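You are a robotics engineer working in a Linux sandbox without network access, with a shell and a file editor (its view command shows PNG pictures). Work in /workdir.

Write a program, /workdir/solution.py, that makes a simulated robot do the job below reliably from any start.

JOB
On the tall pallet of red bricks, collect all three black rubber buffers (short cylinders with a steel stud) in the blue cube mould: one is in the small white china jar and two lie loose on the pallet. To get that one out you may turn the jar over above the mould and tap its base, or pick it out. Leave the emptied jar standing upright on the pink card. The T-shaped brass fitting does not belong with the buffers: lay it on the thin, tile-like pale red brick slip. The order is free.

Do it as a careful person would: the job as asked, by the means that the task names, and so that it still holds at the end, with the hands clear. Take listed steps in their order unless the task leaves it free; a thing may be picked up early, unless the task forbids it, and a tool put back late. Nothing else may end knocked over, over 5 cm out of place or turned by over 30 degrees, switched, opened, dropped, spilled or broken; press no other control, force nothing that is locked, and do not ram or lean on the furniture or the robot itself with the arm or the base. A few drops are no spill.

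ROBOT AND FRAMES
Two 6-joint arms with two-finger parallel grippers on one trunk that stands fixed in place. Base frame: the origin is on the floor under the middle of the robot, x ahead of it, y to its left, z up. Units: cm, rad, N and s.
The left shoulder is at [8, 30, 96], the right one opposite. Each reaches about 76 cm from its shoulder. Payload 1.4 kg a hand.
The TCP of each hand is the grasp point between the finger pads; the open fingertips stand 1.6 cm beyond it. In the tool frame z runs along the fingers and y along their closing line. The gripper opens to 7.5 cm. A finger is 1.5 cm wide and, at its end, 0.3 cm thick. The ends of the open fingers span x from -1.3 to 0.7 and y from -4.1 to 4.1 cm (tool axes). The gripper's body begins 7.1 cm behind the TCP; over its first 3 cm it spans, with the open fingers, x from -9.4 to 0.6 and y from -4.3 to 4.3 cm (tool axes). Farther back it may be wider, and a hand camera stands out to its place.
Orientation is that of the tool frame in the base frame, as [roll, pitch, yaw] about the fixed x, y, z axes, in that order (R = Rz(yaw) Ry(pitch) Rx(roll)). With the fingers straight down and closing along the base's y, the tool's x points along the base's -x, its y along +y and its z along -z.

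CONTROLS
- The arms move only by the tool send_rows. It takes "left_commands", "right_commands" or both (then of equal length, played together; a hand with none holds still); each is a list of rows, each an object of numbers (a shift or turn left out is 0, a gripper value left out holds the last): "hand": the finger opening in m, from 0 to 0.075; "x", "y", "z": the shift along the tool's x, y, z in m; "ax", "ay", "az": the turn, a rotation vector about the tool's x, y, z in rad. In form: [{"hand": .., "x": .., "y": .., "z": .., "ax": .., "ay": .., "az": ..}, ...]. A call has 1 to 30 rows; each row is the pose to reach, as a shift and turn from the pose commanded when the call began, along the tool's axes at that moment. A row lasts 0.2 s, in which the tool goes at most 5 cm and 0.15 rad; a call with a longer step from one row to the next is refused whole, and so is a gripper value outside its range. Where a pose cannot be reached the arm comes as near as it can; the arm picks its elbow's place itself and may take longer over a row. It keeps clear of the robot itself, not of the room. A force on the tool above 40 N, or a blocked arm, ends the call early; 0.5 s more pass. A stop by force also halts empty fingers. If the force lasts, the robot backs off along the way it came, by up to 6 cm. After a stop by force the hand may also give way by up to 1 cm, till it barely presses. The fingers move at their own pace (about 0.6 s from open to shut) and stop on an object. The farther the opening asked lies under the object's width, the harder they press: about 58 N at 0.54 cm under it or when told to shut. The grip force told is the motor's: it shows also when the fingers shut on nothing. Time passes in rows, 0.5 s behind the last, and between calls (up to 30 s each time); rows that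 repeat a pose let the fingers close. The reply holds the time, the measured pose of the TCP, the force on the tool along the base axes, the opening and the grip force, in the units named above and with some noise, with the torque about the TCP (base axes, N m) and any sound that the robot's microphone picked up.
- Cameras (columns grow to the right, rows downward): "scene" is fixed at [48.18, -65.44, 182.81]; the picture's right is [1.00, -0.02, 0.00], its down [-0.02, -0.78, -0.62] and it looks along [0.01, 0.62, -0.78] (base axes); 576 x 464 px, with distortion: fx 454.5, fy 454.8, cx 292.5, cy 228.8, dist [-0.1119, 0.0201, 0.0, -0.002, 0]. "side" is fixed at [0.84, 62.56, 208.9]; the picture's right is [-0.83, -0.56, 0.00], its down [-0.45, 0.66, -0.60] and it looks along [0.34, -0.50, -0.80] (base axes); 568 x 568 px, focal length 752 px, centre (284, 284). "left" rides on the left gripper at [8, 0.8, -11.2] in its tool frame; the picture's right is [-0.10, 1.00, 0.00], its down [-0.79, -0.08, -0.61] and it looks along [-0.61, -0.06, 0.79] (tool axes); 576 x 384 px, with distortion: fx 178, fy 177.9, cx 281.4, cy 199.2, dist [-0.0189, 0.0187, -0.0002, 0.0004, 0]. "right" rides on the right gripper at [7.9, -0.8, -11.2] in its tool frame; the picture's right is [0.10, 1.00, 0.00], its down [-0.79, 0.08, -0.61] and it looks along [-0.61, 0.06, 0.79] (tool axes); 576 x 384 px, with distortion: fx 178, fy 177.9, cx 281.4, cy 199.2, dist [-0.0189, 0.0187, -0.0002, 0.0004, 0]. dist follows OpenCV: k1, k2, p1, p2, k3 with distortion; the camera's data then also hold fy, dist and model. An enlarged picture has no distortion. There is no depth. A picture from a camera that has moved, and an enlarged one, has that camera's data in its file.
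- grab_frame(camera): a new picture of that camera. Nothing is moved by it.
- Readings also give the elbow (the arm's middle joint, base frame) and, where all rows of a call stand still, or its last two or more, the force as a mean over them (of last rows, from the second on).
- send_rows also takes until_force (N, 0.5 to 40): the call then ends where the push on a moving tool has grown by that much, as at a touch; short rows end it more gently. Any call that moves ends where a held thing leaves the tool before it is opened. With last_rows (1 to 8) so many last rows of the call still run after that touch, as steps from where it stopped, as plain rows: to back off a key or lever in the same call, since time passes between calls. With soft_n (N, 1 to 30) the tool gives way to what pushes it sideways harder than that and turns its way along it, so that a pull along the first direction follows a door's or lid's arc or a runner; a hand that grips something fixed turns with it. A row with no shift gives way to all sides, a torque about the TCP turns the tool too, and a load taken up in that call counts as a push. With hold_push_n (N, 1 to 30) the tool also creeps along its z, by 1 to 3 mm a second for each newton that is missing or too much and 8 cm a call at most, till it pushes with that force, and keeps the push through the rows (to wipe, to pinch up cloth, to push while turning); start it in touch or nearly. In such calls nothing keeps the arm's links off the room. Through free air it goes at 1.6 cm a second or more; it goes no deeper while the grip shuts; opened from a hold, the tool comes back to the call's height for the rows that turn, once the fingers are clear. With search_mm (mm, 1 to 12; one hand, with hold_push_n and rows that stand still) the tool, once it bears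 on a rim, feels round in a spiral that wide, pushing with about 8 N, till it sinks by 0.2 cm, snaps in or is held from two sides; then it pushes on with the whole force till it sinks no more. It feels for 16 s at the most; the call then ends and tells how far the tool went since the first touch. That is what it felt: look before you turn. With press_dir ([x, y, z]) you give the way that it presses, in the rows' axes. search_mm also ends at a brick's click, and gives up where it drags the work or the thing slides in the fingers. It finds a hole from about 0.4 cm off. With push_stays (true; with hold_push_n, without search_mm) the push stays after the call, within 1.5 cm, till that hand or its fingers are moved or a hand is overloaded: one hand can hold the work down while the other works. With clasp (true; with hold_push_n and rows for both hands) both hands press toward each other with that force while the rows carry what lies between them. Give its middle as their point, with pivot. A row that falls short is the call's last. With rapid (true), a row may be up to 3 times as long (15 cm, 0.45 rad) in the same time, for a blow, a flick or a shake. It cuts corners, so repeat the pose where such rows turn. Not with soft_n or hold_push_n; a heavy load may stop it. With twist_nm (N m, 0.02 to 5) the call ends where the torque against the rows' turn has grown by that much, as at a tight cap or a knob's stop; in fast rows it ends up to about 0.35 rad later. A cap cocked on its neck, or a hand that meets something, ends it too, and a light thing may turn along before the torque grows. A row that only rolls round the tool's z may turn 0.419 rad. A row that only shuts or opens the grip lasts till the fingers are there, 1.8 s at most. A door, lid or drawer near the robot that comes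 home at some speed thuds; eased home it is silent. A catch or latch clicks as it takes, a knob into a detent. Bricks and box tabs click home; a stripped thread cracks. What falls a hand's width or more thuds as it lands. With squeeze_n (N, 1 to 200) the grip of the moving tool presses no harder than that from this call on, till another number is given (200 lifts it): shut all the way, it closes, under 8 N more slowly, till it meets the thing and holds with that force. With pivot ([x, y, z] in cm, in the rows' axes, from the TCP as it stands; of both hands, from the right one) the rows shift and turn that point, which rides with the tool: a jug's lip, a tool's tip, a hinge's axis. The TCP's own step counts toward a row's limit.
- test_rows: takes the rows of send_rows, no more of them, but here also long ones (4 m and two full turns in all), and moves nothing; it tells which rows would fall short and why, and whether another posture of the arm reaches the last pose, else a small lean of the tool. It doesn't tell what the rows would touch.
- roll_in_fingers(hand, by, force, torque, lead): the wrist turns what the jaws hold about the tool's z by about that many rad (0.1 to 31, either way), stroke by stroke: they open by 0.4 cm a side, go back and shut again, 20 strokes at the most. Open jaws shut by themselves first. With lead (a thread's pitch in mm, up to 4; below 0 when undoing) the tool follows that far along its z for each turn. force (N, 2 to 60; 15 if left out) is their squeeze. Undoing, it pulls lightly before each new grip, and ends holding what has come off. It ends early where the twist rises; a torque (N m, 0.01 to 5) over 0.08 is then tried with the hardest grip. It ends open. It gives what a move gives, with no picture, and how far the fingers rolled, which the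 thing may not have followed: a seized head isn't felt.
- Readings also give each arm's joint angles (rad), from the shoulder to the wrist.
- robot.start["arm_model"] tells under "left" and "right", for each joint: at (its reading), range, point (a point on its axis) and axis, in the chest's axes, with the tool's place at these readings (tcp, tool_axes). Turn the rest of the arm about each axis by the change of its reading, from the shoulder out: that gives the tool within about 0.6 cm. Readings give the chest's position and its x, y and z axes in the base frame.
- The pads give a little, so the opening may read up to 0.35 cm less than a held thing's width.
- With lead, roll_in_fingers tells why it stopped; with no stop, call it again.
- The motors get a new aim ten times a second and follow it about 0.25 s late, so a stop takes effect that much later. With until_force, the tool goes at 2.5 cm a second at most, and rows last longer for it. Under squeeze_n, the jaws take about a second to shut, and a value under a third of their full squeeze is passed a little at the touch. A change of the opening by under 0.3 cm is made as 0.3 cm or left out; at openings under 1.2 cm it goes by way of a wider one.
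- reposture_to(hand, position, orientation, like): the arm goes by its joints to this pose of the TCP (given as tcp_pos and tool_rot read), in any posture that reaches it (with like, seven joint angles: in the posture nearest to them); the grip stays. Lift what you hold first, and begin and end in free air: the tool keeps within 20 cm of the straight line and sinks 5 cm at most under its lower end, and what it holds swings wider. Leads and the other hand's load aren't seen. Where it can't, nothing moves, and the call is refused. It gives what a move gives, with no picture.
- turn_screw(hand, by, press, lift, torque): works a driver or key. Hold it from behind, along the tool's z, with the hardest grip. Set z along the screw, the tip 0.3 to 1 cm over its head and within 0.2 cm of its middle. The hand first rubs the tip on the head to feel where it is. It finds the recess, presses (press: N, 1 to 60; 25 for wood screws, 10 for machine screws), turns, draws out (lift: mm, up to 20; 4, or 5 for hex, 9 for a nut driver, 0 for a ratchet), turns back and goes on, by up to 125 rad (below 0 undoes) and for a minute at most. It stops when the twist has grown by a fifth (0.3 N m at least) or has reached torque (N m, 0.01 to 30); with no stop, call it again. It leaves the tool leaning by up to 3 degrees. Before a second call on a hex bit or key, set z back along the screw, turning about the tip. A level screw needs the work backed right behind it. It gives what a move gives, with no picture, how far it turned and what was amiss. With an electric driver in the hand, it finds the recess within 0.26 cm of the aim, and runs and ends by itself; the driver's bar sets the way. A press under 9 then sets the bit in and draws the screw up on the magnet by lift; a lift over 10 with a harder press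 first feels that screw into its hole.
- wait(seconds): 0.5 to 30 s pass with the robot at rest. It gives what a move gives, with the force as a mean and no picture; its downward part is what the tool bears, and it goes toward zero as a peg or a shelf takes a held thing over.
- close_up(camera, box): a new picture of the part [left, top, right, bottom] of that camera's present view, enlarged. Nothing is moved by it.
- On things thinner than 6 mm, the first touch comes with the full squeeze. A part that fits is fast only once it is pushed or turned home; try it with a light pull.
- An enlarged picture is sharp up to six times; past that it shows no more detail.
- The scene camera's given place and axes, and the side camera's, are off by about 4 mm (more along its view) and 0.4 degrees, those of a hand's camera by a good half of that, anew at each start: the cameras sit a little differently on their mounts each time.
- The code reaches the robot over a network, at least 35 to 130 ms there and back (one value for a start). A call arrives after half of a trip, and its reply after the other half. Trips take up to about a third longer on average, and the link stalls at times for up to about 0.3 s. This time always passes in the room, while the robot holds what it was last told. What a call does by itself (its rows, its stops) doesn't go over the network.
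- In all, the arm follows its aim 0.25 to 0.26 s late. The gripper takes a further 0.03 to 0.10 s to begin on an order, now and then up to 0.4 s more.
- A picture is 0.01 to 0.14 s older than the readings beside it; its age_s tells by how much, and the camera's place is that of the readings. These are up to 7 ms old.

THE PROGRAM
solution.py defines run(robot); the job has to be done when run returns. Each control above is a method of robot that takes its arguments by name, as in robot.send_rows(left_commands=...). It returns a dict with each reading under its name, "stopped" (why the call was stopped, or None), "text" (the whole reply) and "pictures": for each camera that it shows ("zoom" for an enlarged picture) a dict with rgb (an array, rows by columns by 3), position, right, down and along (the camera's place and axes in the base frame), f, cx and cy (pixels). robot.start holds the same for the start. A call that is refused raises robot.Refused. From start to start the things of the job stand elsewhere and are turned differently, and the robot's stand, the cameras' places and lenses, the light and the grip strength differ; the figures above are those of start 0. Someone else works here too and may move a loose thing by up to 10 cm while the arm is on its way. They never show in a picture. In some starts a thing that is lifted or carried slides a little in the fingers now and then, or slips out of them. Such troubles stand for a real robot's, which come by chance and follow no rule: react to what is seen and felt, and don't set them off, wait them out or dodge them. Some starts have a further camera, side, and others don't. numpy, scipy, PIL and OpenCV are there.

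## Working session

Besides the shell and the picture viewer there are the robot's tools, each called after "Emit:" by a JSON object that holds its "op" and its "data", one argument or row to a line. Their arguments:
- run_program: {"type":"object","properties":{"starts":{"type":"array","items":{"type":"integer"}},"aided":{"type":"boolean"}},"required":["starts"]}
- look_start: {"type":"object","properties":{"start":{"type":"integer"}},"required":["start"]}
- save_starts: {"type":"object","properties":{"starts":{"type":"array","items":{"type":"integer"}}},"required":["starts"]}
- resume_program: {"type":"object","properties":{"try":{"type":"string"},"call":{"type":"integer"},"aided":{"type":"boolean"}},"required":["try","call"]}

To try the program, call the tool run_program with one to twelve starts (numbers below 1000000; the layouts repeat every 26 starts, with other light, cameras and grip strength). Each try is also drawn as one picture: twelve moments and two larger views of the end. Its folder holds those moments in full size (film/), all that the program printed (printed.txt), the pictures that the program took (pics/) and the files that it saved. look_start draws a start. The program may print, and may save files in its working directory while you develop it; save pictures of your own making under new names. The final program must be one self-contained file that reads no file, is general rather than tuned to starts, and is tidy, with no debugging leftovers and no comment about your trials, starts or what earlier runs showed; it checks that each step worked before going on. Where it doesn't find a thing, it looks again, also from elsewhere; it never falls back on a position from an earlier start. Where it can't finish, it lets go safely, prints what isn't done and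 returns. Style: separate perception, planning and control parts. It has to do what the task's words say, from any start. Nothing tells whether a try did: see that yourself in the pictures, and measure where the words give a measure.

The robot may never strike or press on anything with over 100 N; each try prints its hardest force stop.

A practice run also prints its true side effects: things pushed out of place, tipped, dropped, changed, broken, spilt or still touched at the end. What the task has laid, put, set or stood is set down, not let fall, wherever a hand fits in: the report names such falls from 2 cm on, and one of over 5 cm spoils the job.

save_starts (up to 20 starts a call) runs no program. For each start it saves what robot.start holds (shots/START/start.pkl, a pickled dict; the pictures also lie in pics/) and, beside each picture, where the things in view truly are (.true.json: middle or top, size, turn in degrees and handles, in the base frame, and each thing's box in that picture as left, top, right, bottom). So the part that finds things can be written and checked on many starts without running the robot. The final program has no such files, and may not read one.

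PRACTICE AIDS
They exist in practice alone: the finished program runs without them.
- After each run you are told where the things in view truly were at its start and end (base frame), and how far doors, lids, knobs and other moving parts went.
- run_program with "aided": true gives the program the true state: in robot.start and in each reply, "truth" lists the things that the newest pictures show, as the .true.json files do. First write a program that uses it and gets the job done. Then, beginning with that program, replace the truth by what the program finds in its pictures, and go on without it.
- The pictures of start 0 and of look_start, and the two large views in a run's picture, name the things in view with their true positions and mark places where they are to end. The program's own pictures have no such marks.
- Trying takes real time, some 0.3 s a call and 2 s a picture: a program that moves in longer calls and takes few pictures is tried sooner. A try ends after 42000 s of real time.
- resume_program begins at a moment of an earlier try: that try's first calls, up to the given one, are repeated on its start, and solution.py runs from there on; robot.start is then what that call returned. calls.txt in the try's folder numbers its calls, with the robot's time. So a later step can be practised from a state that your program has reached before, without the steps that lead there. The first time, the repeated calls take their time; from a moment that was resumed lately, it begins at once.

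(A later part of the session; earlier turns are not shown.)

```bash
cd /workdir && cat src/50_planning.py
```

```text
# =============================================================================
# Planning
# =============================================================================

CLASH = 10.0                # cost of a pose that touches something or is at the end of the reach
RULED_OUT = 1000.0
HOVER = 9.0                 # how far the empty hand stays above a grip or a release when it travels


@dataclass
class Way:
    """A key pose of the tool and the way up from it. The fields may hold many ways.

    For each cm that it rises, the pivot moves aside by drift, and the tool tilts
    outward about it, along the bearing, by rate.
    """
    key: np.ndarray
    pivot: np.ndarray
    bearing: np.ndarray
    drift: np.ndarray
    rate: np.ndarray

    def through(self, heights):
        heights = np.asarray(heights, float)
        swing = about(2, self.bearing)[..., None, :, :]
        tilt = swing @ about(1, -self.rate[..., None] * heights) @ np.swapaxes(swing, -1, -2)
        rise = (UP + self.drift)[..., None, :] * heights[:, None]
        pivot, key = self.pivot[..., None, :], self.key[..., None, :, :]
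        return pose(pivot + rise + rotate(tilt, key[..., :3, 3] - pivot), tilt @ key[..., :3, :3])

    def at(self, height):
        return self.through([height])[0]

    def between(self, start, end):
        return self.through(np.linspace(start, end, int(abs(end - start)) + 2))

    def up_from(self, tool, height):
        """Poses that lead up to a height alongside this way, from a pose that is near it."""
        tools = self.between(min(tool[2, 3] - self.key[2, 3], height), height)
        return shifted(tools[1:], tool[:3, 3] - tools[0, :3, 3])

    def select(self, index):
        return Way(*(values[index, ...] for values in vars(self).values()))


@dataclass(eq=False)
class Grip:
    """A way of taking a thing: the fingertips come down to a point of it and close there."""
    point: tuple            # in the thing's frame
    width: float
    opening: float
    squeeze: float
    heading: float = None   # of the tool in the thing's frame; None if the thing is round
    cost: float = 0.0
    rise: float = 0.0       # of the point for each rad of tilt beyond 30 degrees

    def is_on(self, opening):
        """Whether shut fingers that stand this far apart have the thing between them."""
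        return max(0.15, self.width - 0.5) < opening < self.width + 0.7


def _across(point, width, *quarters):
    """Grips from the given quarter turns: with ample room beside the fingers, or with little."""
    return [Grip(point, width, min(width + room, 7.0), 45, k * np.pi / 2, cost)
            for room, cost in ((2.4, 0.0), (1.3, 1.2)) for k in quarters]


GRIPS = {
    BUFFER: [Grip((0, 0, BUFFER_BODY + 0.2), 2 * STUD_RADIUS, 2.4, 60),
             Grip((0, 0, BUFFER_BODY + 0.45), 2 * STUD_RADIUS, 1.7, 60, cost=2.0)],
    JAR: [Grip((0, side * (JAR_MOUTH + JAR_RIM) / 2, JAR_HEIGHT - 2.4), JAR_RIM - JAR_MOUTH, 3.0, 35, rise=1.7)
          for side in (-1, 1)],
    TEE: _across((0, 0.2, 0.3), 2 * TEE_REACH, 1, 3) + _across((0, 0.65, 0.3), TEE_REACH + TEE_RADIUS, 0, 2),
    LYING_BUFFER: _across((-0.9, 0, 0.6), 2 * BUFFER_RADIUS, 0, 2) + _across((0, 0, 0.6), BUFFER_HEIGHT, 1, 3),
    TEE_ON_BRANCH: _across((0, 0, 1.2), 2 * TEE_REACH, 1, 3) + _across((0, 0, 0.6), 2 * TEE_RADIUS - 0.2, 0, 2),
    TEE_ON_END: _across((0, 0.65, 1.2), TEE_REACH + TEE_RADIUS, 0, 2) + _across((0, 0.2, 1.2), 2 * TEE_RADIUS - 0.2, 1, 3),
}


@dataclass
class Site:
    """Where a kind of thing is set down, in the frame of the thing that receives it."""
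    shape: Shape
    floor: float
    half: tuple             # how far off the site's middle it may be aimed
    bounds: tuple           # how far off it may come to rest
    lean: float             # how far it may lean when it is let go
    lift: float             # how high above the floor it may be let go
    raised: float           # how high it is lifted from where it stood
    lowered: float          # from how high it comes down to the site
    mouth: float = np.inf   # how high above the floor it has to pass through the site's middle

    def bears(self, target, thing):
        """Whether a thing rests within the site."""
        off = apply(inverse(target.pose), thing.place[None])[0] - UP * self.floor
        return (np.abs(off) < [*self.bounds, 1.0]).all()


SITES = {
    BUFFER: Site(MOULD, MOULD_FLOOR, (2.8, 2.8), (5.0, 5.0), 50 * DEG, 4.8, HOVER, 12.0, MOULD_HEIGHT - MOULD_FLOOR),
    JAR: Site(CARD, CARD_HEIGHT, (2.0, 0.3), (4.2, 2.0), 10 * DEG, 0.0, 3.0, 3.0),
    TEE: Site(SLIP, SLIP_HEIGHT, (5.8, 2.2), (9.0, 4.6), 55 * DEG, 1.0, HOVER, 5.0),
}


def as_carried(shape, held):
    """The form in which a thing is set down, and its pose in the tool frame: a toppled tee is laid flat again."""
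    return (TEE, held @ shape.rest) if shape.usual is TEE else (shape, held)


def heading_of(axes):
    return np.arctan2(-axes[..., 0, 1], axes[..., 1, 1])


class Planner:
    """Finds poses and paths for one arm in the world.

    as_read turns true tool poses into those that the arm has to be told.
    """

    GRASP_BOX = np.array([[-60, 60], [0, 72], [0, 2.6]]) * DEG

    def __init__(self, kinematics, as_read, world):
        self.kinematics, self.as_read, self.world = kinematics, as_read, world

    def crowding(self, tools, opening, load=None, skip=None, room=0.0, landing=False):
        """For each run of tool poses (n x k), the cost of passing close to the solids.

        load holds the points of what is carried, in the tool frame. room is
        wanted on top of the usual gaps, for each of the k poses. In a landing,
        fingers and load may touch the flat surfaces.
        """
        fingers = finger_points(opening)
        links = self.kinematics.place(self.kinematics.joints(tools)[0])[1]
        elbow, wrist = links[..., 1:2, :], links[..., 2:3, :]
        groups = [(apply(tools, HAND_BALLS[:, :3]), HAND_BALLS[:, 3], 1.8),
                  (wrist + np.array([[0], [0.25], [0.5]]) * (elbow - wrist), LINK_RADIUS, 2.5),
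                  (apply(tools, fingers), 0.0, 1.1 - 0.1 * fingers[:, 2])]
        if load is not None:
            groups.append((apply(tools, load[..., None, :, :]), 0.0, 0.8))
        cost, room = np.zeros(len(tools)), np.reshape(room, (-1, 1))
        for solid in self.world.solids:
            flat, worst = solid.shape in FLAT, np.zeros(len(tools))
            for points, radii, wanted in groups[:2] if flat and landing else groups:
                bounds = points.reshape(-1, 3)
                nearest = np.clip(solid.middle, bounds.min(0), bounds.max(0))
                if solid is not skip and np.linalg.norm(nearest - solid.middle) < solid.shape.radius + 10:
                    gaps = (solid.distance(points.astype(np.float32)) - radii) / (wanted + room / (1 + flat))
                    worst = np.maximum(worst, 1 - gaps.min((-1, -2)))
            cost += CLASH * worst ** 3
        if load is not None and self.world.stack:    # keep the load over the pallet
            middles = apply(inverse(self.world.stack.pose), groups[-1][0].mean(-2))
            cost += 0.2 * np.maximum(-middles[..., 0].min(-1) - (BOARD_WIDTH - 5), 0) ** 2
        return cost

    def way_cost(self, way, height, cost, opening, load, skip, flare=0.0):
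        """The given costs of many ways, plus those of reach and crowding; flare is room wanted higher up."""
        shares = np.array([0, 0.12, 0.3, 0.5, 0.7, 1])
        tools = way.through(height * shares)
        cost = cost + CLASH * self.kinematics.strain(self.as_read(tools)).max(-1) ** 3 + 8 * way.rate
        chosen = np.argsort(cost)[:240]
        chosen = chosen[cost[chosen] < 3 * CLASH]
        cost += RULED_OUT
        if len(chosen):
            cost[chosen] += self.crowding(tools[chosen], opening, load[chosen], skip, flare * ramp(shares, 0.1, 0.6), True) - RULED_OUT
        return cost

    def grasps(self, thing, grip, choices):
        """Ways to grip a thing; each choice is a heading off the bearing, a tilt and the way's rate."""
        swerve, tilt, rate = choices.T
        bearing = np.full(len(choices), self.kinematics.bearing(thing.place))
        yaw = bearing + swerve if grip.heading is None else np.full(len(choices), yaw_of(thing.pose))
        heading = yaw + (grip.heading or 0.0)
        tips = (FINGER_SECTIONS[0, 0] * np.cos(tilt) + FINGER_EDGE * np.sin(tilt)
                + grip.rise * np.maximum(tilt - 30 * DEG, 0))
        centre = (thing.place + rotate(about(2, yaw), grip.point)
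                  - PAD_AHEAD * about(2, heading)[..., 0] + UP * tips[:, None])
        return Way(pose(centre, tool_axes(heading, tilt)), thing.middle + 0 * centre, bearing, 0 * centre, rate)

    def grasp_costs(self, thing, grip, choices):
        way = self.grasps(thing, grip, choices)
        load = apply(inverse(way.key) @ thing.pose, thing.shape.skin)
        cost = grip.cost + 0.8 * choices[:, 0] ** 2 + (0.3 + grip.rise) * choices[:, 1]
        return self.way_cost(way, HOVER, cost, grip.opening, load, thing)

    def releases(self, shape, held, grip, choices):
        """Ways to set down a thing that has the pose held in the tool frame.

        Each choice is its place on the site, the heading off the bearing, its
        two leans, its height over the floor, and the way's retreat and rate.
        """
        x, y, swerve, pitch, sideways, lift, retreat, rate = choices.T
        site = SITES[shape.kind]
        target = self.world.one(site.shape)
        spot = apply(target.pose, np.c_[x, y, 0 * x + site.floor])
        bearing = self.kinematics.bearing(spot)
        level = np.swapaxes(held[..., :3, :3], -1, -2)
        axes = (about(2, bearing + swerve) @ about(1, -pitch) @ about(0, sideways)
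                @ about(2, -heading_of(level)) @ level)
        turned, fingers = pose(np.zeros(3), axes), finger_points(grip.opening)
        middle = apply(turned @ held, UP[None] * shape.height / 2)[:, 0]
        lowest = np.minimum(apply(turned @ held, shape.skin)[..., 2].min(-1),
                            apply(turned, fingers[fingers[:, 2] > 0])[..., 2].min(-1) - 0.15)
        key = pose(spot - np.c_[middle[:, :2], lowest - lift], axes)
        drift = ((target.place - spot) * [1, 1, 0] / (site.mouth - lift[:, None])
                 - retreat[:, None] * about(2, bearing)[..., 0])
        return Way(key, key[:, :3, 3] + middle, bearing, drift, rate)

    def release_costs(self, thing, held, grip, choices):
        site = SITES[thing.kind]
        target = self.world.one(site.shape)
        shape, held = as_carried(thing.shape, held)
        way = self.releases(shape, held, grip, choices)
        fall = np.maximum(way.pivot[:, 2] - (target.place[2] + site.floor + shape.height / 2), 0)
        leaning = np.arccos(np.clip((way.key @ held)[:, 2, 2], -1, 1))
        cost = 0.6 * choices[:, 2] ** 2 + fall * (0.7 + 0.25 * fall) + 2.3 * (leaning / site.lean) ** 2
        if site.shape is not MOULD:
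            cost += 1.5 * ((choices[:, :2] / np.maximum(site.half, 1.5)) ** 2).sum(1)
        elif len(self.world.contents(target)) < 2:      # keep the near side free for those to come
            off = way.pivot[:, :2] - target.place[:2]
            ahead = off @ about(2, self.kinematics.bearing(target.place))[:2, 0]
            cost += 0.5 * (8 - ahead - np.linalg.norm(off, axis=1))
        load = apply(held, shape.skin) + np.zeros((len(choices), 1, 1))
        return self.way_cost(way, max(site.lowered, 6.0), cost, grip.opening, load, thing, flare=1.2)

    @staticmethod
    def release_box(site):
        reach = np.array([*site.half, 60 * DEG, site.lean, site.lean])
        return np.r_[np.c_[-reach, reach], [[0, site.lift], [-0.1, 0.7 if site.lift else 0.1], [0, 2.6 * DEG]]]

    def plan_transfer(self, thing, grip, near=None):
        """The best choice of a grasp together with its release, and the cost of both."""
        def cost(choices):
            total = self.grasp_costs(thing, grip, choices[:, :3])
            ok = total < RULED_OUT
            if ok.any():
                held = inverse(self.grasps(thing, grip, choices[ok, :3]).key) @ thing.pose
                total[ok] += self.release_costs(thing, held, grip, choices[ok, 3:])
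            return np.where(ok, total, RULED_OUT + total)

        return search(cost, *np.r_[self.GRASP_BOX, self.release_box(SITES[thing.kind])].T,
                      rounds=16 if near is None else 28, near=near)

    def plan_release(self, thing, held, grip, near=None):
        return search(lambda choices: self.release_costs(thing, held, grip, choices),
                      *self.release_box(SITES[thing.kind]).T, count=160, rounds=28 if near is None else 14, near=near)

    def plan_path(self, start, end, opening, load=None):
        """Tool poses from start to end, arched as far as needed to pass clear of the solids."""
        first, last = (self.kinematics.joints(T)[0] for T in (start, end))
        low, high = self.kinematics.limits.T

        def poses(arches, shares):
            angles = first + shares[:, None] * (last - first) + np.zeros((len(arches), 1, 1))
            angles[..., 1:4] += arches[:, None] * np.sin(np.pi * shares)[:, None] ** 0.7
            angles[..., 2] = np.maximum(angles[..., 2], min(first[2], last[2], self.kinematics.crook + 0.4))
            return self.kinematics.place(np.clip(angles, low + 0.02, high - 0.02))[0]

        def cost(arches):
            tools = poses(arches, np.linspace(0.08, 0.92, 11))
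            return self.crowding(tools, opening, load, room=2.5) + 2 * (arches ** 2).sum(1)

        arch = np.zeros((1, 3))
        if cost(arch)[0] > 0.3:
            arch = search(cost, [-0.7, -0.5, -0.6], [0, 0.8, 0.2], count=40, rounds=6, near=arch[0])[0][None]
        return np.r_[poses(arch, np.linspace(0, 1, 25)[1:-1])[0], [end]]
```

```bash
cd /workdir && cat src/60_control.py src/70_job.py
```

```text
# =============================================================================
# Control
# =============================================================================

BRISK, GENTLE = (3.5, 0.12), (1.0, 0.04)    # most that a row shifts and turns
ROWS_PER_CALL = 30
PLAY = np.array([0.2, 0.5, 0.45, 0.35, 0.3, 0.3]) * DEG     # by which friction holds each joint back
SAG_LIMIT = 1.3 * DEG
FULL_OPENING = 7.5
FIXED_CAMERA_SPREAD = np.r_[[0.5] * 3, [0.5 * DEG] * 3]


def photograph(robot, camera, gains, masks=(), focus=None, radius=0.0):
    """A camera's whole view, and an enlarged one of a ball about a point if that is in it."""
    views = [View(robot.grab_frame(camera=camera)['pictures'][camera], gains, masks)]
    if focus is not None:
        (pixel,), (depth,) = views[0].project(focus[None])
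        half = max(radius * views[0].focal[0] / max(depth, 5.0), 40)
        low, high = np.maximum(pixel - half, 0), np.minimum(pixel + half, views[0].size)
        if depth > 1 and (high - low).min() > half:
            reply = robot.close_up(camera=camera, box=[int(v) for v in (*low, *high)])
            views.append(View(reply['pictures']['zoom'], gains, masks))
    return views


def rows_through(poses, pace):
    """Poses along a path, one for each row, that start and end slowly."""
    steps = np.array([difference(b, a) for a, b in zip(poses, poses[1:])])
    lengths = np.maximum(np.linalg.norm(steps[:, :3], axis=1) / pace[0],
                         np.linalg.norm(steps[:, 3:], axis=1) / pace[1])
    marks = np.r_[0, np.cumsum(lengths + 1e-6)]
    shares = np.linspace(0, 1, int(np.ceil(1.3 * marks[-1])) + 1)[1:]
    shares -= 0.3 * np.sin(2 * np.pi * shares) / (2 * np.pi)
    places = np.minimum(np.interp(shares * marks[-1], marks, np.arange(len(marks))), len(steps) - 1e-9)
    return [nudged(poses[int(at)], steps[int(at)] * (at % 1)) for at in places]


def rows_within_limits(start, aims):
    """The aims, with more of them put in where a step is too long for one row."""
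    rows = []
    for last, aim in zip([start, *aims], aims):
        step = difference(aim, last)
        count = int(max(np.linalg.norm(step[:3]) / 4.8, np.linalg.norm(step[3:]) / 0.145)) + 1
        rows += [nudged(last, step * (k + 1) / count) for k in range(count)]
    return rows


class Arm:
    """One arm with its hand and camera. Poses given to it are true ones, as the camera tells them."""

    def __init__(self, robot, side):
        start = robot.start
        self.robot, self.side = robot, side
        self.kinematics = Kinematics(start['arm_model'][side], np.array(start['chest position']))
        self.gains = white_balance(start['pictures'][side]['rgb'])
        self.note(start)
        self.aim = self.reading
        self.lead = np.zeros(6)     # the share of each joint's aim that only overcomes friction
        self.error = np.zeros(6)    # true less read pose, in axes that turn with the arm's base
        self.looked_from = None
        self.load = None
        self.way = None             # by which the hand has come down among the things

    def note(self, reply):
        self.reading = pose(reply[f'{self.side}_tcp_pos'],
                            Rotation.from_euler('xyz', reply[f'{self.side}_tool_rot']).as_matrix())
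        self.opening = reply[f'{self.side}_gripper_width']

    def corrected(self, tools, sign):
        swing = about(2, self.kinematics.bearing(tools[..., :3, 3]))
        R = swing @ turn(sign * self.error[3:]) @ np.swapaxes(swing, -1, -2)
        return pose(tools[..., :3, 3] + sign * swing @ self.error[:3], R @ tools[..., :3, :3])

    def as_read(self, tools):
        return self.corrected(tools, -1)

    @property
    def tool(self):
        return self.corrected(self.reading, 1)

    def station(self, bearing, reach, height, tilt):
        """A tool pose that looks outward along a bearing from the arm's base; the tilt is in degrees."""
        return pose(self.kinematics.base * [1, 1, 0] + about(2, bearing) @ [reach, 0, height],
                    tool_axes(bearing, tilt * DEG))

    def send(self, aims, opening=None, **options):
        """Play rows; False if the call was cut short."""
        rows = []
        for aim in aims:
            step = inverse(self.aim) @ aim
            rows.append(dict(zip(('x', 'y', 'z', 'ax', 'ay', 'az'),
                                 map(float, np.r_[step[:3, 3] / 100, turn_of(step[:3, :3])]))))
            if opening is not None:
                rows[-1]['hand'] = opening / 100
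        reply = self.robot.send_rows(**{f'{self.side}_commands': rows}, **options)
        self.note(reply)
        played = not reply['stopped'] and 'out of reach' not in reply['text']
        self.aim, self.lead = (aims[-1], self.lead) if played else (self.reading, np.zeros(6))
        return played

    def follow(self, tools, pace=GENTLE, opening=None):
        """Move through poses, aiming beyond them by what the joints lose to friction and weight."""
        goals = np.array(rows_through([self.reading, *self.as_read(np.array(tools))], pace))
        now, aimed = self.kinematics.joints(np.array([self.reading, self.aim]))[0]
        angles = self.kinematics.joints(goals)[0]
        sag, leads = np.clip(aimed - now - self.lead, -SAG_LIMIT, SAG_LIMIT), []
        for step in np.diff(angles, axis=0, prepend=now[None]):
            self.lead = np.clip(self.lead + 4 * step, -PLAY, PLAY)
            leads.append(self.lead + sag)
        aims = goals @ inverse(self.kinematics.place(angles)[0]) @ self.kinematics.place(angles + leads)[0]
        aims = rows_within_limits(self.aim, aims)
        return all(self.send(aims[i:i + ROWS_PER_CALL], opening) for i in range(0, len(aims), ROWS_PER_CALL))

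    def pause(self):
        self.note(self.robot.wait(seconds=1.0))

    def set_fingers(self, opening, **options):
        self.send([self.aim] * 2, opening, **options)

    def sight(self, focus=None):
        """Pictures from the hand, and how far off the hand's pose may be in them."""
        masks = [apply(self.reading, block) for block in hand_blocks(self.opening)]
        point = None if focus is None else apply(self.reading @ inverse(self.tool), focus.middle[None])[0]
        views = photograph(self.robot, self.side, self.gains, masks, point, focus and focus.shape.radius + 2.5)
        spread = np.r_[[1.0] * 3, [3.5 * DEG] * 3]
        if self.looked_from is not None:
            moved = difference(self.reading, self.looked_from)
            spread *= min(0.6, 0.2 + 0.015 * np.linalg.norm(moved[:3]) + 0.2 * np.linalg.norm(moved[3:]))
        return Sight(views, self.reading, difference(self.tool, self.reading)), spread

    def adopt(self, sight):
        """Take over the pose error that was found in a sight."""
        swing = about(2, self.kinematics.bearing(self.reading[:3, 3]))
        self.error = (sight.error.reshape(2, 3) @ swing).ravel()
        self.looked_from = self.reading


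# =============================================================================
# The job
# =============================================================================

NEAR, LAST_LOOK = 3.0, 2.0      # heights of the looks close above a grip and a release
MAX_STEPS, MAX_TRIES, MAX_SEARCHES = 30, 4, 6
# Places of a hand for a survey: turn off the line to the mould, reach, height, tilt in degrees.
VIEWPOINTS = [(0.0, 36, 116, 38), (0.45, 34, 120, 42), (-0.4, 34, 120, 42)]


class Setback(Exception):
    """A step did not turn out as planned."""


def require(condition, complaint):
    if not condition:
        raise Setback(complaint)


def close_to(tool, other, shift, angle):
    change = difference(tool, other)
    return np.linalg.norm(change[:3]) < shift and np.linalg.norm(change[3:]) < angle


@dataclass
class Load:
    """A thing between the fingers."""
    thing: Thing
    grip: Grip
    held: np.ndarray        # its pose in the tool frame
    origin: Way             # by which it was taken

    @property
    def points(self):
        return apply(self.held, self.thing.shape.skin)


class Job:
    def __init__(self, robot):
        self.robot = robot
        self.arms = [Arm(robot, side) for side in ('left', 'right')]
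        self.world = World()

    def planner(self, arm):
        return Planner(arm.kinematics, arm.as_read, self.world)

    # ---- getting about ------------------------------------------------------

    def follow(self, arm, tools, pace=GENTLE, opening=None):
        """Move through poses and check that the load has come along."""
        played = arm.follow(tools, pace, opening)
        if arm.load and not played:
            arm.pause()
        if arm.load and not arm.load.grip.is_on(arm.opening):
            load, arm.load = arm.load, None
            self.world.note_fall(load.thing, (arm.tool @ load.held)[:3, 3])
            say('LOST', load.thing.shape.name, arm.tool[:3, 3], arm.opening)
            raise Setback('it slipped out of the fingers')
        require(played, 'the arm was stopped on its way')

    def move(self, arm, tools, pace=GENTLE, opening=None):
        """Through free air, urging the arm on where friction or its load keeps it short."""
        self.follow(arm, tools, pace, opening)
        for _ in range(2):
            if not close_to(arm.tool, tools[-1], 1.0, 0.1):
                self.follow(arm, tools[-1:])
        require(close_to(arm.tool, tools[-1], 2.5, 0.2), 'the arm did not get there')

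    def descend(self, arm, way, start, end, slack=1.8):
        """Down a way, which counts as blocked if the hand stays further off than the slack."""
        arm.way = way
        self.follow(arm, way.between(start, end))
        require(close_to(arm.tool, way.at(end), slack, 0.12), 'something is in the way')

    def rise(self, arm, height):
        """Up again by the way that the hand came down."""
        if arm.way:
            self.move(arm, arm.way.up_from(arm.tool, height))
            arm.way = None

    def travel(self, arm, tool, opening=None):
        """Go to a pose on a path that is clear of the things."""
        path = self.planner(arm).plan_path(arm.tool, tool, opening or arm.opening, arm.load and arm.load.points)
        self.move(arm, path, BRISK, opening)

    def unfold(self, arm):
        """Raise the hand straight up, clear of the pallet's edge."""
        x, y, z = arm.reading[:3, 3] - arm.kinematics.base * [1, 1, 0]
        bearing, reach = np.arctan2(y, x), np.hypot(x, y)
        self.move(arm, [arm.station(bearing, reach, max(z, 100), 12),
                        arm.station(bearing, min(reach, 28), 116, 42)], BRISK)

    def park(self, arm):
        rest = arm.station(np.sign(arm.kinematics.base[1]) * 10 * DEG, 26, 116, 42)
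        if not close_to(arm.tool, rest, 6.0, 0.5):
            self.travel(arm, rest)

    def give_way_to(self, arm):
        for other in self.arms:
            if other is not arm:
                self.park(other)

    # ---- looking ------------------------------------------------------------

    def look(self, arm, focus=None):
        """Bring the world, the hand's true pose and that of its load up to date."""
        sight, spread = arm.sight(focus)
        if arm.load:
            shown = held_pose(sight, arm.load.thing.shape, arm.load.held)
            say('held', None if shown is None else difference(shown, arm.load.held) / [1, 1, 1, DEG, DEG, DEG], arm.opening)
            arm.load.held = arm.load.held if shown is None else shown
            sight.views = [view.behind(apply(arm.reading, arm.load.points)) for view in sight.views]
        self.world.observe(sight, spread, focus)
        arm.adopt(sight)
        trace('look', self, arm, sight, focus)
        return sight

    def look_for(self, arm, thing):
        """Look at a thing, and again from further back if it does not show; whether it does."""
        self.look(arm, thing)
        if not self.world.shows(thing):
            back = -4.5 * about(2, heading_of(arm.tool))[:, 0]
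            self.travel(arm, shifted(arm.tool, back + UP * 1.5))
            self.look(arm, thing)
        return self.world.shows(thing)

    def overview(self, camera, anywhere):
        """Look at the whole pallet through a fixed camera."""
        self.give_way_to(None)
        views = photograph(self.robot, camera, white_balance(self.robot.start['pictures'][camera]['rgb']))
        sight = Sight(views, views[0].camera)
        self.world.observe(sight, FIXED_CAMERA_SPREAD)
        self.take_in(sight, anywhere)
        trace('overview', self, None, sight, None)

    def survey(self, arm, viewpoint, anywhere):
        """Look at the pallet from a hand."""
        swerve, reach, height, tilt = viewpoint
        self.give_way_to(arm)
        bearing = 0.6 * arm.kinematics.bearing(self.world.centre) + swerve * np.sign(arm.kinematics.base[1])
        self.travel(arm, arm.station(bearing, reach, height, tilt), FULL_OPENING)
        sight = self.look(arm)
        self.world.prune()
        self.take_in(sight, anywhere)
        trace('survey', self, arm, sight, None)

    def take_in(self, sight, anywhere):
        self.world.discover(sight)
        self.world.map_stack(sight)
        self.world.discover(sight, anywhere)

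    def take_stock(self, anywhere):
        """Look from the usual places, and from further ones while something is lacking."""
        self.overview('scene', False)
        for viewpoint in VIEWPOINTS:
            for arm in self.arms:
                self.survey(arm, viewpoint, anywhere)
            if self.world.hideout is JAR or viewpoint is VIEWPOINTS[-1]:
                self.world.presume()
            if self.world.lacking() and viewpoint is VIEWPOINTS[0] and 'side' in self.robot.start['pictures']:
                self.overview('side', False)
            if not self.missing():
                break
        say('lacking', [s.name for s in self.world.lacking()])

    # ---- handling -----------------------------------------------------------

    def choose(self, thing):
        """The arm, grip and grasp with which a thing is moved most easily."""
        def plans(options):
            return sorted(((arm, grip, *self.planner(arm).plan_transfer(thing, grip, near))
                           for arm, grip, near, *_ in options), key=lambda plan: plan[3])

        arm, grip, choice, cost = plans(plans(itertools.product(self.arms, GRIPS[thing.shape], [None]))[:3])[0]
        say('choose', _name(thing.shape), thing.place, arm.side, GRIPS[thing.shape].index(grip), 'cost %.1f' % cost, choice[:3] / DEG)
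        require(cost < CLASH * (2 + thing.tries), f'no hand gets at the {thing.shape.name}')
        return arm, grip, choice

    def pick(self, arm, thing, grip, choice):
        """Take the thing and lift it, looking again and again on the way down."""
        planner, form = self.planner(arm), thing.shape

        def way():
            return planner.grasps(thing, grip, choice[None, :3]).select(0)

        def confirm():
            planned = way().key
            self.look(arm, thing)
            if not self.world.shows(thing):
                self.world.forget(thing)
                raise Setback('it is not where it was')
            require(thing.shape is form and close_to(way().key, planned, 2.0, 0.25), 'it has been moved')

        self.travel(arm, way().at(HOVER), grip.opening)
        confirm()
        choice, cost = planner.plan_transfer(thing, grip, choice)
        say('refined %.1f %.1f' % (cost, planner.grasp_costs(thing, grip, choice[None, :3])[0]), choice[:3] / DEG)
        require(cost < CLASH * (2 + thing.tries), 'there is no room for the hand')
        for start, end in ((HOVER, NEAR), (NEAR, 0)):
            self.descend(arm, way(), start, end)
            confirm()
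        say('at grip, off', arm.tool[:3, 3] - way().key[:3, 3])
        for within in (0.35, 0.5):
            if not close_to(arm.tool, way().key, within, 0.1):
                self.follow(arm, [way().key])
                say('corrected, off', arm.tool[:3, 3] - way().key[:3, 3])
        require(close_to(arm.tool, way().key, 1.0, 0.15), 'the fingers did not get to it')
        arm.set_fingers(0.0, squeeze_n=grip.squeeze)
        say('gripped', arm.opening)
        if not grip.is_on(arm.opening):
            arm.set_fingers(grip.opening)
            if thing.tries > 1:
                self.world.forget(thing)
            raise Setback('the fingers missed it')
        origin = way()
        held = inverse(arm.tool) @ thing.pose
        held[1, 3] = (inverse(origin.key) @ thing.pose)[1, 3]
        thing.shape, held = as_carried(form, held)
        arm.load = Load(thing, grip, held, origin)
        self.world.things.remove(thing)
        self.rise(arm, SITES[thing.kind].raised)

    def place(self, arm):
        """Bring the load to its site and set it down there."""
        planner, load = self.planner(arm), arm.load
        thing, site = load.thing, SITES[load.thing.kind]
        target = self.world.one(site.shape)

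        def way():
            return planner.releases(thing.shape, load.held, load.grip, choice[None]).select(0)

        def plan(near):
            found, cost = planner.plan_release(thing, load.held, load.grip, near)
            say('release cost %.1f' % cost, found / [1, 1, DEG, DEG, DEG, 1, 1, DEG])
            require(cost < 3 * CLASH, 'there is no room to set it down')
            return found

        choice = plan(None)
        for _ in range(4):
            above = way().at(site.lowered)
            self.travel(arm, above)
            require(self.look_for(arm, target), 'its site does not show')
            choice = plan(choice)
            if close_to(above, way().at(site.lowered), 2.0, 0.2):
                break
        else:
            raise Setback('its site does not stay put')
        self.descend(arm, way(), site.lowered, LAST_LOOK, slack=max(1.8, site.lowered / 4))
        self.look(arm, target)
        require(close_to(way().key, arm.way.key, 2.0, 0.3), 'its site has been moved')
        arm.way = way()
        self.follow(arm, way().between(LAST_LOOK, -0.15))
        say('at release, off', arm.tool[:3, 3] - way().key[:3, 3], arm.opening)
        if arm.tool[2, 3] > way().key[2, 3] + 0.3:
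            self.follow(arm, [way().at(-0.15)])
            say('corrected, off', arm.tool[:3, 3] - way().key[:3, 3])
        self.let_go(arm, target.place[2] + site.floor, max(site.lowered, 7.0))

    def put_back(self, arm):
        """Set the load down again where it was taken."""
        load = arm.load
        height = SITES[load.thing.kind].raised
        self.travel(arm, load.origin.at(height))
        self.look(arm)
        arm.way = load.origin
        self.follow(arm, load.origin.between(height, 0))
        self.let_go(arm, load.thing.place[2], HOVER)

    def let_go(self, arm, level, height):
        """Open the fingers, draw them up clear and see where the thing has come to rest."""
        load, arm.load = arm.load, None
        at, thing = arm.tool @ load.held, load.thing
        middle = at[:3, 3] + at[:3, 2] * thing.shape.height / 2
        thing.pose, thing.spread = flat_pose(*middle[:2], level, yaw_of(at)), 0.6
        self.world.things.append(thing)
        arm.set_fingers(load.grip.opening)
        self.rise(arm, height)
        self.look(arm, thing)
        self.world.prune()

    def attempt(self, step, *arguments):
        """Whether a step went through."""
        try:
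            step(*arguments)
            return True
        except Setback as setback:
            print(f'{step.__name__}: {setback}')
            say('SETBACK', step.__name__, setback)
            return False

    def transfer(self, thing):
        """Move a thing to its site. Whatever goes wrong, the hand ends empty and above the things."""
        arm, grip, choice = self.choose(thing)
        self.give_way_to(arm)
        self.attempt(self.pick, arm, thing, grip, choice)
        for step in (self.place, self.place, self.place, self.put_back, self.put_back):
            if arm.load:
                site = SITES[thing.kind]
                self.attempt(self.rise, arm, max(site.raised, site.lowered))
            if arm.load:
                self.attempt(step, arm)
        if arm.load:
            self.let_go(arm, thing.place[2], HOVER)
        self.rise(arm, HOVER + 3)
        require(thing in self.world.things and self.is_done(thing), f'the {thing.shape.name} is not in its place')

    # ---- the whole ----------------------------------------------------------

    def is_done(self, thing):
        target = self.world.one(SITES[thing.kind].shape)
        return target is not None and SITES[thing.kind].bears(target, thing) and not self.world.contents(thing)

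    def missing(self):
        return [shape for shape in self.world.lacking() if shape is not THICK_BRICK]

    def undone(self):
        return [t for t in self.world.things if t.kind in SITES and not self.is_done(t)]

    def next_thing(self):
        """First the buffer in the jar, then the jar, then the loose things from the front; hard ones last."""
        ready = [t for t in self.undone() if t.tries < MAX_TRIES and not self.world.contents(t)
                 and self.world.one(SITES[t.kind].shape)]
        return min(ready, default=None, key=lambda t: (
            t.tries // 2, self.world.vessel_of(t) is None, t.kind is not JAR, t.kind is TEE, t.place[0]))

    def work(self):
        """Move one thing after another; take stock at the start, when something goes missing, and at the end."""
        searches, checked, given_up = 0, False, []
        for _ in range(MAX_STEPS):
            thing = self.next_thing()
            if searches < MAX_SEARCHES and (self.missing() != given_up or not (thing or checked)):
                self.attempt(self.take_stock, searches > 0)
                searches, checked, given_up = searches + 1, True, self.missing()
            elif thing:
                thing.tries += not self.attempt(self.transfer, thing)
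                checked = False
            else:
                break

    def run(self):
        try:
            for arm in self.arms:
                self.unfold(arm)
            self.work()
            self.give_way_to(None)
        except (Setback, self.robot.Refused) as trouble:
            print(f'Stopped: {trouble}')
        left = [f'{shape.name} not found' for shape in self.missing()]
        left += [f'{thing.shape.name} not in its place' for thing in self.undone()]
        print('Not done: ' + ', '.join(left) if left else 'Done.')


def run(robot):
    Job(robot).run()
```

```bash
cd /workdir && cat dev/debug.py dev/lib.py dev/p1.py dev/sm.py dev/tt.py dev/ts.py dev/ed.py; ./mk.sh; timeout 500 python dev/p1.py 24 1 20
```

```text
# ---- development only ----
import pickle, time
np.set_printoptions(precision=2, suppress=True, linewidth=200)
_N = [0]; _LOG = []; _OUT = open('trace.txt', 'w'); _ROBOT = [None]
def _name(s): return s.name + ('' if s.usual is None else str(TOPPLED[s.usual].index(s) + 1))
def say(*a):
    print(*a, file=_OUT, flush=True)
def trace(tag, job, arm, sight, focus):
    _N[0] += 1
    ims = []
    for view in sight.views:
        im = view.rgb.copy(); m = np.isfinite(view.screen); im[m] = im[m] * 0.75 + np.array([0, 50, 0])
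        cam = sight.camera(view)
        for t in job.world.things:
            for pts, n, cue in outline_samples(cam, t):
                for p in view.project(apply(t.pose, pts), cam)[0]:
                    if abs(p).max() < 1e4: cv2.circle(im, (int(p[0] + .5), int(p[1] + .5)), 1, (255, 0, 0) if t.support > .66 else (255, 255, 0), -1)
        if job.world.stack and view is sight.views[0]:
            P = apply(job.world.stack.pose, np.r_[np.linspace([22, 0, 11.2], [0, 0, 11.2], 12), np.linspace([0, 0, 11.2], [0, -45, 11.2], 24), np.linspace([0, 0, 11.2], [0, 0, 0], 6)])
            px, d = view.project(P, cam)
            for p in px[d > 1]:
                if abs(p).max() < 1e4: cv2.circle(im, (int(p[0]), int(p[1])), 2, (0, 255, 255), -1)
        if arm:
            for p in view.project(apply(arm.reading, finger_points(arm.opening)[np.r_[:15, 70:85]]))[0]: cv2.circle(im, (int(p[0] + .5), int(p[1] + .5)), 1, (0, 255, 0), -1)
            im = im[::-1, ::-1]
        ims.append(cv2.resize(im, None, fx=384 / im.shape[0], fy=384 / im.shape[0], interpolation=cv2.INTER_AREA))
    cv2.imwrite('t%03d_%s.jpg' % (_N[0], tag), np.hstack(ims)[..., ::-1])
    say('#%d' % _N[0], tag, arm and arm.side[0], arm and 'tcp %s err %s' % (arm.tool[:3, 3].round(1), (arm.error / [1, 1, 1, DEG, DEG, DEG]).round(1)),
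        ' '.join('%s%s:%.1f/%.2f' % ('*' if t is focus else '', _name(t.shape)[:3] + _name(t.shape)[len(t.shape.name):], t.seen, t.support) for t in job.world.things if t.seen > 0), focus.place if focus else '')
_send = Arm.send
def _send2(self, aims, opening=None, **o):
    ok = _send(self, aims, opening, **o)
    r = _ROBOT[0].last
    extra = [l for l in r['text'].split('\n') if not l.startswith(('clock', 'left_', 'right_', 'chest', 'left joints', 'right joints', 'truth'))]
    say('   send %d t=%.1f rows %d' % (_ROBOT[0].n, r['clock'], len(aims)), self.side[0], 'aim-read', difference(aims[-1], self.reading) / [1, 1, 1, DEG, DEG, DEG], 'F', r[self.side + '_force'], 'w', self.opening, r[self.side + '_finger_force'], '' if ok else 'NOT ARRIVED', r['stopped'] or '', ' | '.join(extra)[:300])
    return ok
Arm.send = _send2
_follow = Arm.follow
def _follow2(self, tools, *a, **k):
    ok = _follow(self, tools, *a, **k)
    say('      miss', difference(self.tool, tools[-1]) / [1, 1, 1, DEG, DEG, DEG])
    return ok
Arm.follow = _follow2
class _Spy:
    def __init__(s, robot): s.robot = robot; s.n = 0; s.start = robot.start; s.Refused = robot.Refused
    def __getattr__(s, name):
        def call(**k):
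            r = getattr(s.robot, name)(**k); s.n += 1; s.last = r
            _LOG.append((name, k, r))
            return r
        return call
_run = run
def run(robot):
    _ROBOT[0] = _Spy(robot); _LOG.append(('start', {}, robot.start))
    try: _run(_ROBOT[0])
    finally: pickle.dump(_LOG, open('log.pkl', 'wb'))
_observe = World.observe
def _observe2(self, sight, spread, focus=None):
    _LOG.append(('state', {}, dict(n=_N[0] + 1, things=[(_name(t.shape), t.pose, t.spread, t is focus) for t in self.things], stack=self.stack and self.stack.pose,
                 error=sight.error, spread=spread, mount=sight.mount, screens=[cv2.imencode('.png', np.minimum(v.screen, 250).astype(np.uint8))[1] for v in sight.views])))
    return _observe(self, sight, spread, focus)
World.observe = _observe2
import sys,glob,pickle,json,time; sys.path.insert(0,'/workdir/dev')
for _f in sorted(glob.glob('/workdir/src/*.py')): exec(compile(open(_f).read(),_f,'exec'))
from mont import mont
np.set_printoptions(precision=2,suppress=True,linewidth=200)
KIND={'rubber buffer':BUFFER,'empty cube mould':MOULD,'cube mould':MOULD,'sugar bowl':JAR,'index card':CARD,'brass tee':TEE,'brick slip':SLIP}
def true_things(tr):
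    out=[]
    for t in tr:
        sh=KIND.get(t['name'])
        if t['name']=='facing brick' and t['centre'][2]>106: sh=THICK_BRICK
        if sh is None: continue
        T=flat_pose(t['centre'][0],t['centre'][1],t['foot_top_z'][0],t['yaw']*DEG)
        if sh is TEE: T=T@pose([0,-0.65,0])
        out.append(Thing(sh,T))
    return out
def draw(sight,view,things,S=1.0,col=(255,0,0),im=None):
    if im is None:
        im=view.rgb.copy(); m=np.isfinite(view.screen); im[m]=im[m]*0.7+np.array([0,60,0])
        im=cv2.resize(im,None,fx=S,fy=S)
    cam=sight.camera(view)
    for t in things:
        for pts,n,cue in outline_samples(cam,t):
            px,d=view.project(apply(t.pose,pts),cam)
            for p in px:
                if abs(p).max()<1e4: cv2.circle(im,(int((p[0]+.5)*S),int((p[1]+.5)*S)),1,col,-1)
    return im
def tool_of(r,side): return pose(r[side+'_tcp_pos'],Rotation.from_euler('xyz',r[side+'_tool_rot']).as_matrix())
def load_sights(path,start):
    L=pickle.load(open(path,'rb')); st=pickle.load(open(f'/workdir/shots/{start}/start.pkl','rb'))
    out=[]
    for l in L[1:]:
        side=l[1]; g=white_balance(st['pictures'][side]['rgb'])
        pic=list(l[2]['pictures'].values())[0]
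        if len(l)==4:
            T=tool_of(l[3],side); masks=[apply(T,b) for b in hand_blocks(l[3][side+'_gripper_width'])]
            s=Sight([View(pic,g,masks)],T); s.tag=l[0]; s.side=side; s.truth=l[2]['truth']; s.q=np.array(l[3][side+'_joint angles']); out.append(s)
        else: s.views.append(View(pic,g,masks))
    return out
def start_truth(n):
    th={}
    for f in glob.glob(f'/workdir/shots/{n}/pics/000_*.true.json'):
        for t in json.load(open(f))['things']: th[(t['name'],tuple(t['centre']))]=t
    return list(th.values())
def start_of(n): return pickle.load(open(f'/workdir/shots/{n}/start.pkl','rb'))
def replay(d):
    """hand sights of a run: Sight with .side .truth .opening .n"""
    L=pickle.load(open(d+'/log.pkl','rb')); st=L[0][2]; last=st; out=[]
    G={s:white_balance(p['rgb']) for s,p in st['pictures'].items()}
    for i,(n,k,r) in enumerate(L):
        if 'left_tcp_pos' in r: last=r
        if n=='grab_frame' and k['camera'] in ('left','right'):
            side=k['camera']; T=tool_of(last,side); w=last[side+'_gripper_width']; masks=[apply(T,b) for b in hand_blocks(w)]
            s=Sight([View(r['pictures'][side],G[side],masks)],T); s.side=side; s.truth=r.get('truth'); s.opening=w; s.n=i; out.append(s)
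        elif n=='close_up' and k['camera'] in ('left','right'):
            s.views.append(View(r['pictures']['zoom'],G[side],masks))
    return out
SHAPES={s.name+('' if s.usual is None else str(TOPPLED[s.usual].index(s)+1)):s for s in globals().copy().values() if isinstance(s,Shape)}
def states(d):
    """n -> (world, sight, spread, focus, camera name, truth) before each observe"""
    L=pickle.load(open('/workdir/runs/'+d+'/log.pkl','rb')); st=L[0][2]; out={}; pics=[]; truth=None; last=st
    G={s:white_balance(p['rgb']) for s,p in st['pictures'].items()}
    for n,k,r in L:
        if 'left_tcp_pos' in r: last=r
        if n=='grab_frame': cam=k['camera']; pics=[r['pictures'][cam]]; truth=r.get('truth')
        elif n=='close_up': pics.append(r['pictures']['zoom'])
        elif n=='state':
            def make(r=r,pics=pics,cam=cam,truth=truth,last=last):
                W=World(); focus=None
                for name,T,sp,f in r['things']:
                    W.things.append(Thing(SHAPES[name],T,spread=sp))
                    if f: focus=W.things[-1]
                if r['stack'] is not None: W.stack=Thing(STACK,r['stack'])
                views=[View(p,G[cam]) for p in pics]
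                for v,s in zip(views,r['screens']):
                    s=cv2.imdecode(s,0).astype(np.float32); s[s>=250]=np.inf; v.screen=s
                s=Sight(views,r['mount'],r['error']); s.cam=cam; s.truth=truth; s.last=last
                return W,s,r['spread'],focus
            out[r['n']]=make
    return out
exec(open('/workdir/dev/lib.py').read())
for n in map(int,sys.argv[1:]):
    st=start_of(n); W=World(); W.things=true_things(start_truth(n))
    for cam in ('scene','side'):
        if cam in st['pictures']:
            pic=st['pictures'][cam]; v=View(pic,white_balance(pic['rgb'])); s=Sight([v],v.camera)
            if not W.one(THICK_BRICK) and W.one(SLIP): W.things+=[t for t in find(s,SLIP,W.one(SLIP).place,30,[]) if t.shape is THICK_BRICK][:1]
            W.map_stack(s)
    K={s:Kinematics(st['arm_model'][s],np.array(st['chest position'])) for s in ('left','right')}
    print('==',n,[t.name for t in W.lacking()],'stack',W.stack.place[:2],'%.0f'%(yaw_of(W.stack.pose)/DEG),'mould in stack',apply(inverse(W.stack.pose),W.one(MOULD).place[None])[0][:2])
    B=sorted(W.all(BUFFER),key=lambda t:(-t.place[2].round(),t.place[0]))
    for t in B[:1]+W.all(JAR)+B[1:]+W.all(TEE):
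        site=SITES[t.shape]; tg=W.one(site.shape)
        if not tg: continue
        res=[]; t0=time.time()
        for s in K:
            P=Planner(K[s],lambda T:T,W)
            for g in GRIPS[t.shape]:
                c,tot=P.plan_transfer(t,g); res.append((tot,s,g,c,P))
        tot,s,g,c,P=min(res,key=lambda r:r[0]); t1=time.time()
        c,tot=P.plan_transfer(t,g,c); c=c[:3]; gc=P.grasp_costs(t,g,c[None])[0]
        w=P.grasps(t,g,c[None]).select(0); held=inverse(w.key)@t.pose; W.things.remove(t)
        c2,tot2=P.plan_release(t,held,g)
        w2=P.releases(t.shape,held,g,c2[None]).select(0)
        print('%-6s'%t.shape.name,t.place[:2].round(),s[0],GRIPS[t.shape].index(g),'cost %.1f g %.1f r %.1f'%(tot,gc,tot2),'sw %.0f tilt %.0f rate %.1f'%tuple(c/DEG),'| xy',c2[:2].round(1),(c2[2:5]/DEG).round(),'lift %.1f lean %.1f rate %.1f'%(c2[5],c2[6],c2[7]/DEG),'t %.0f %.0f'%(t1-t0,time.time()-t1))
        t.pose=flat_pose(*w2.pivot[:2],tg.place[2]+site.floor,yaw_of(w2.key@held)); W.things.append(t)
# short summary of runs: sm.py 009
import sys,glob,re
for d in sorted(glob.glob('/workdir/runs/%s_start*'%sys.argv[1])):
    T=open(d+'/trace.txt').read().split('\n') if glob.glob(d+'/trace.txt') else []
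    t=[float(x) for x in re.findall(r' t=([\d.]+)','\n'.join(T))]
    print('==',d.split('/')[-1],'t',t[-1:] ,open(d+'/printed.txt').read().strip().replace('\n',' | ')[:600])
    out=[]
    for l in T:
        if l.startswith('choose'): w=l.split(); out.append('%s/%s%s c%s'%(w[1][:3],l.split('] ')[1][0],l.split('] ')[1].split()[1],l.split('cost ')[1].split()[0]))
        elif l.startswith('release cost'): out.append('r'+l.split()[2])
        elif l.startswith(('SETBACK','LOST')): out.append('<<'+l+'>>')
        elif l.startswith('lacking'): out.append('STOCK'+l[8:])
        elif 'NOT ARRIVED' in l: out.append('<<'+l.split('NOT ARRIVED')[1].strip()[:90]+'>>')
    print('  ',' '.join(out))
# print true poses whenever they change
import sys,pickle,numpy as np
L=pickle.load(open(sys.argv[1]+'/log.pkl','rb')); last={}
for i,(n,k,r) in enumerate(L):
    for t in r.get('truth') or []:
        if t['name'] in ('facing brick',): continue
        c=np.array(t['centre']); key=t['name']
        prev=last.setdefault(key,[])
        if not any(np.linalg.norm(c-p[0])<0.15 and abs(t['yaw']-p[1])<2 for p in prev):
            prev.append((c,t['yaw'])); print(i,n,key,c,t['yaw'],t.get('size'))
# stack trace overlays: ts.py run n n n
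import cv2,numpy as np,sys,glob
ims=[cv2.imread(glob.glob('/workdir/runs/%s/t%03d_*.jpg'%(sys.argv[1],int(i)))[0]) for i in sys.argv[2:]]
for im,i in zip(ims,sys.argv[2:]): cv2.putText(im,i,(5,20),0,0.7,(0,0,255),2)
w=max(i.shape[1] for i in ims); ims=[np.pad(i,((0,0),(0,w-i.shape[1]),(0,0))) for i in ims]
cols=1 if w>700 and len(ims)<4 else 2
if len(ims)%cols: ims.append(0*ims[0])
cv2.imwrite('/workdir/v/a.png',np.vstack([np.hstack(ims[i:i+cols]) for i in range(0,len(ims),cols)]))
def sub(path,*pairs):
    s=open(path).read()
    for a,b in pairs:
        assert a in s,(path,a)
        s=s.replace(a,b)
    open(path,'w').write(s)
def cut(path,a,b,new):
    s=open(path).read(); i=s.index(a); j=s.index(b,i) if b else len(s)
    open(path,'w').write(s[:i]+new+s[j:])
== 24 [] stack [54.42 15.91] 40 mould in stack [ -7.8  -12.25]
buffer [ 66. -10.] r 1 cost 14.1 g 9.4 r 4.6 sw 7 tilt 52 rate 1.4 | xy [-2.4 -2.5] [-4. -1. -3.] lift 2.1 lean -0.0 rate 1.5 t 12 10
jar    [ 66. -10.] r 0 cost 2.4 g 2.3 r 0.1 sw -1 tilt 66 rate 0.0 | xy [0. 0.] [-8.  0.  0.] lift 0.0 lean 0.1 rate 0.8 t 7 10
buffer [42. 18.] r 0 cost 6.4 g 0.3 r 7.5 sw -0 tilt 48 rate 0.7 | xy [-1.6 -2.3] [-0.  3. -5.] lift 3.3 lean 0.1 rate 2.5 t 14 11
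buffer [49. 21.] l 0 cost 6.1 g 0.3 r 4.7 sw 1 tilt 53 rate 0.0 | xy [-2.1  2.1] [-30.  -1.  -3.] lift 2.5 lean 0.2 rate 1.3 t 14 13
tee    [48. 12.] l 5 cost 4.0 g 0.3 r 3.6 sw 6 tilt 49 rate 0.1 | xy [5.  0.1] [ 48.  24. -32.] lift 0.0 lean 0.4 rate 0.5 t 27 10
== 1 [] stack [61.71 10.81] -6 mould in stack [ -8.5  -12.41]
buffer [ 52. -17.] r 0 cost 6.6 g 2.3 r 3.5 sw -38 tilt 27 rate 2.3 | xy [2.1 2.2] [16. 12. -4.] lift 1.0 lean 0.1 rate 0.9 t 14 10
jar    [ 52. -17.] r 1 cost 1.0 g 1.0 r 0.0 sw 5 tilt 23 rate 1.1 | xy [0. 0.] [ 0.  0. -0.] lift 0.0 lean 0.1 rate 0.0 t 13 10
buffer [59. 22.] l 0 cost 4.4 g 0.4 r 3.9 sw 2 tilt 42 rate 1.4 | xy [ 2.6 -2.3] [-6.  2. -5.] lift 1.9 lean -0.1 rate 0.8 t 7 10
buffer [73. 19.] l 0 cost 5.6 g 0.7 r 5.0 sw 1 tilt 60 rate 1.5 | xy [-0.6 -0.9] [  2. -22.  -7.] lift 2.0 lean -0.0 rate 1.6 t 6 10
tee    [50. 12.] l 7 cost 8.7 g 3.8 r 4.9 sw -11 tilt 49 rate 0.2 | xy [5.6 0.5] [ 53.  24. -47.] lift 0.0 lean 0.6 rate 0.0 t 18 11
== 20 [] stack [50.11 18.05] -0 mould in stack [ -8.49 -13.17]
buffer [ 42. -10.] r 0 cost 4.3 g 1.0 r 3.2 sw 1 tilt 15 rate 1.2 | xy [ 2. -2.] [37. 15. -7.] lift 0.7 lean 0.2 rate 0.7 t 15 11
jar    [ 42. -10.] r 1 cost 0.8 g 0.7 r 0.0 sw 3 tilt 17 rate 1.0 | xy [-0.  0.] [ 3.  0. -0.] lift 0.0 lean 0.1 rate 0.0 t 15 10
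buffer [38. 25.] l 0 cost 4.9 g 0.7 r 3.8 sw 11 tilt 45 rate 0.4 | xy [-2.3 -0.9] [ 24. -14. -10.] lift 0.8 lean 0.1 rate 0.2 t 16 12
buffer [47. 23.] l 0 cost 6.2 g 0.2 r 5.8 sw -1 tilt 36 rate 0.0 | xy [-2.  -0.6] [-16.   1.   0.] lift 3.5 lean 0.1 rate 0.2 t 15 11
tee    [43. 14.] l 3 cost 8.1 g 7.1 r 0.8 sw 12 tilt 49 rate 0.0 | xy [2.9 0. ] [-3.  9.  4.] lift 0.0 lean 0.7 rate 0.3 t 30 11
```

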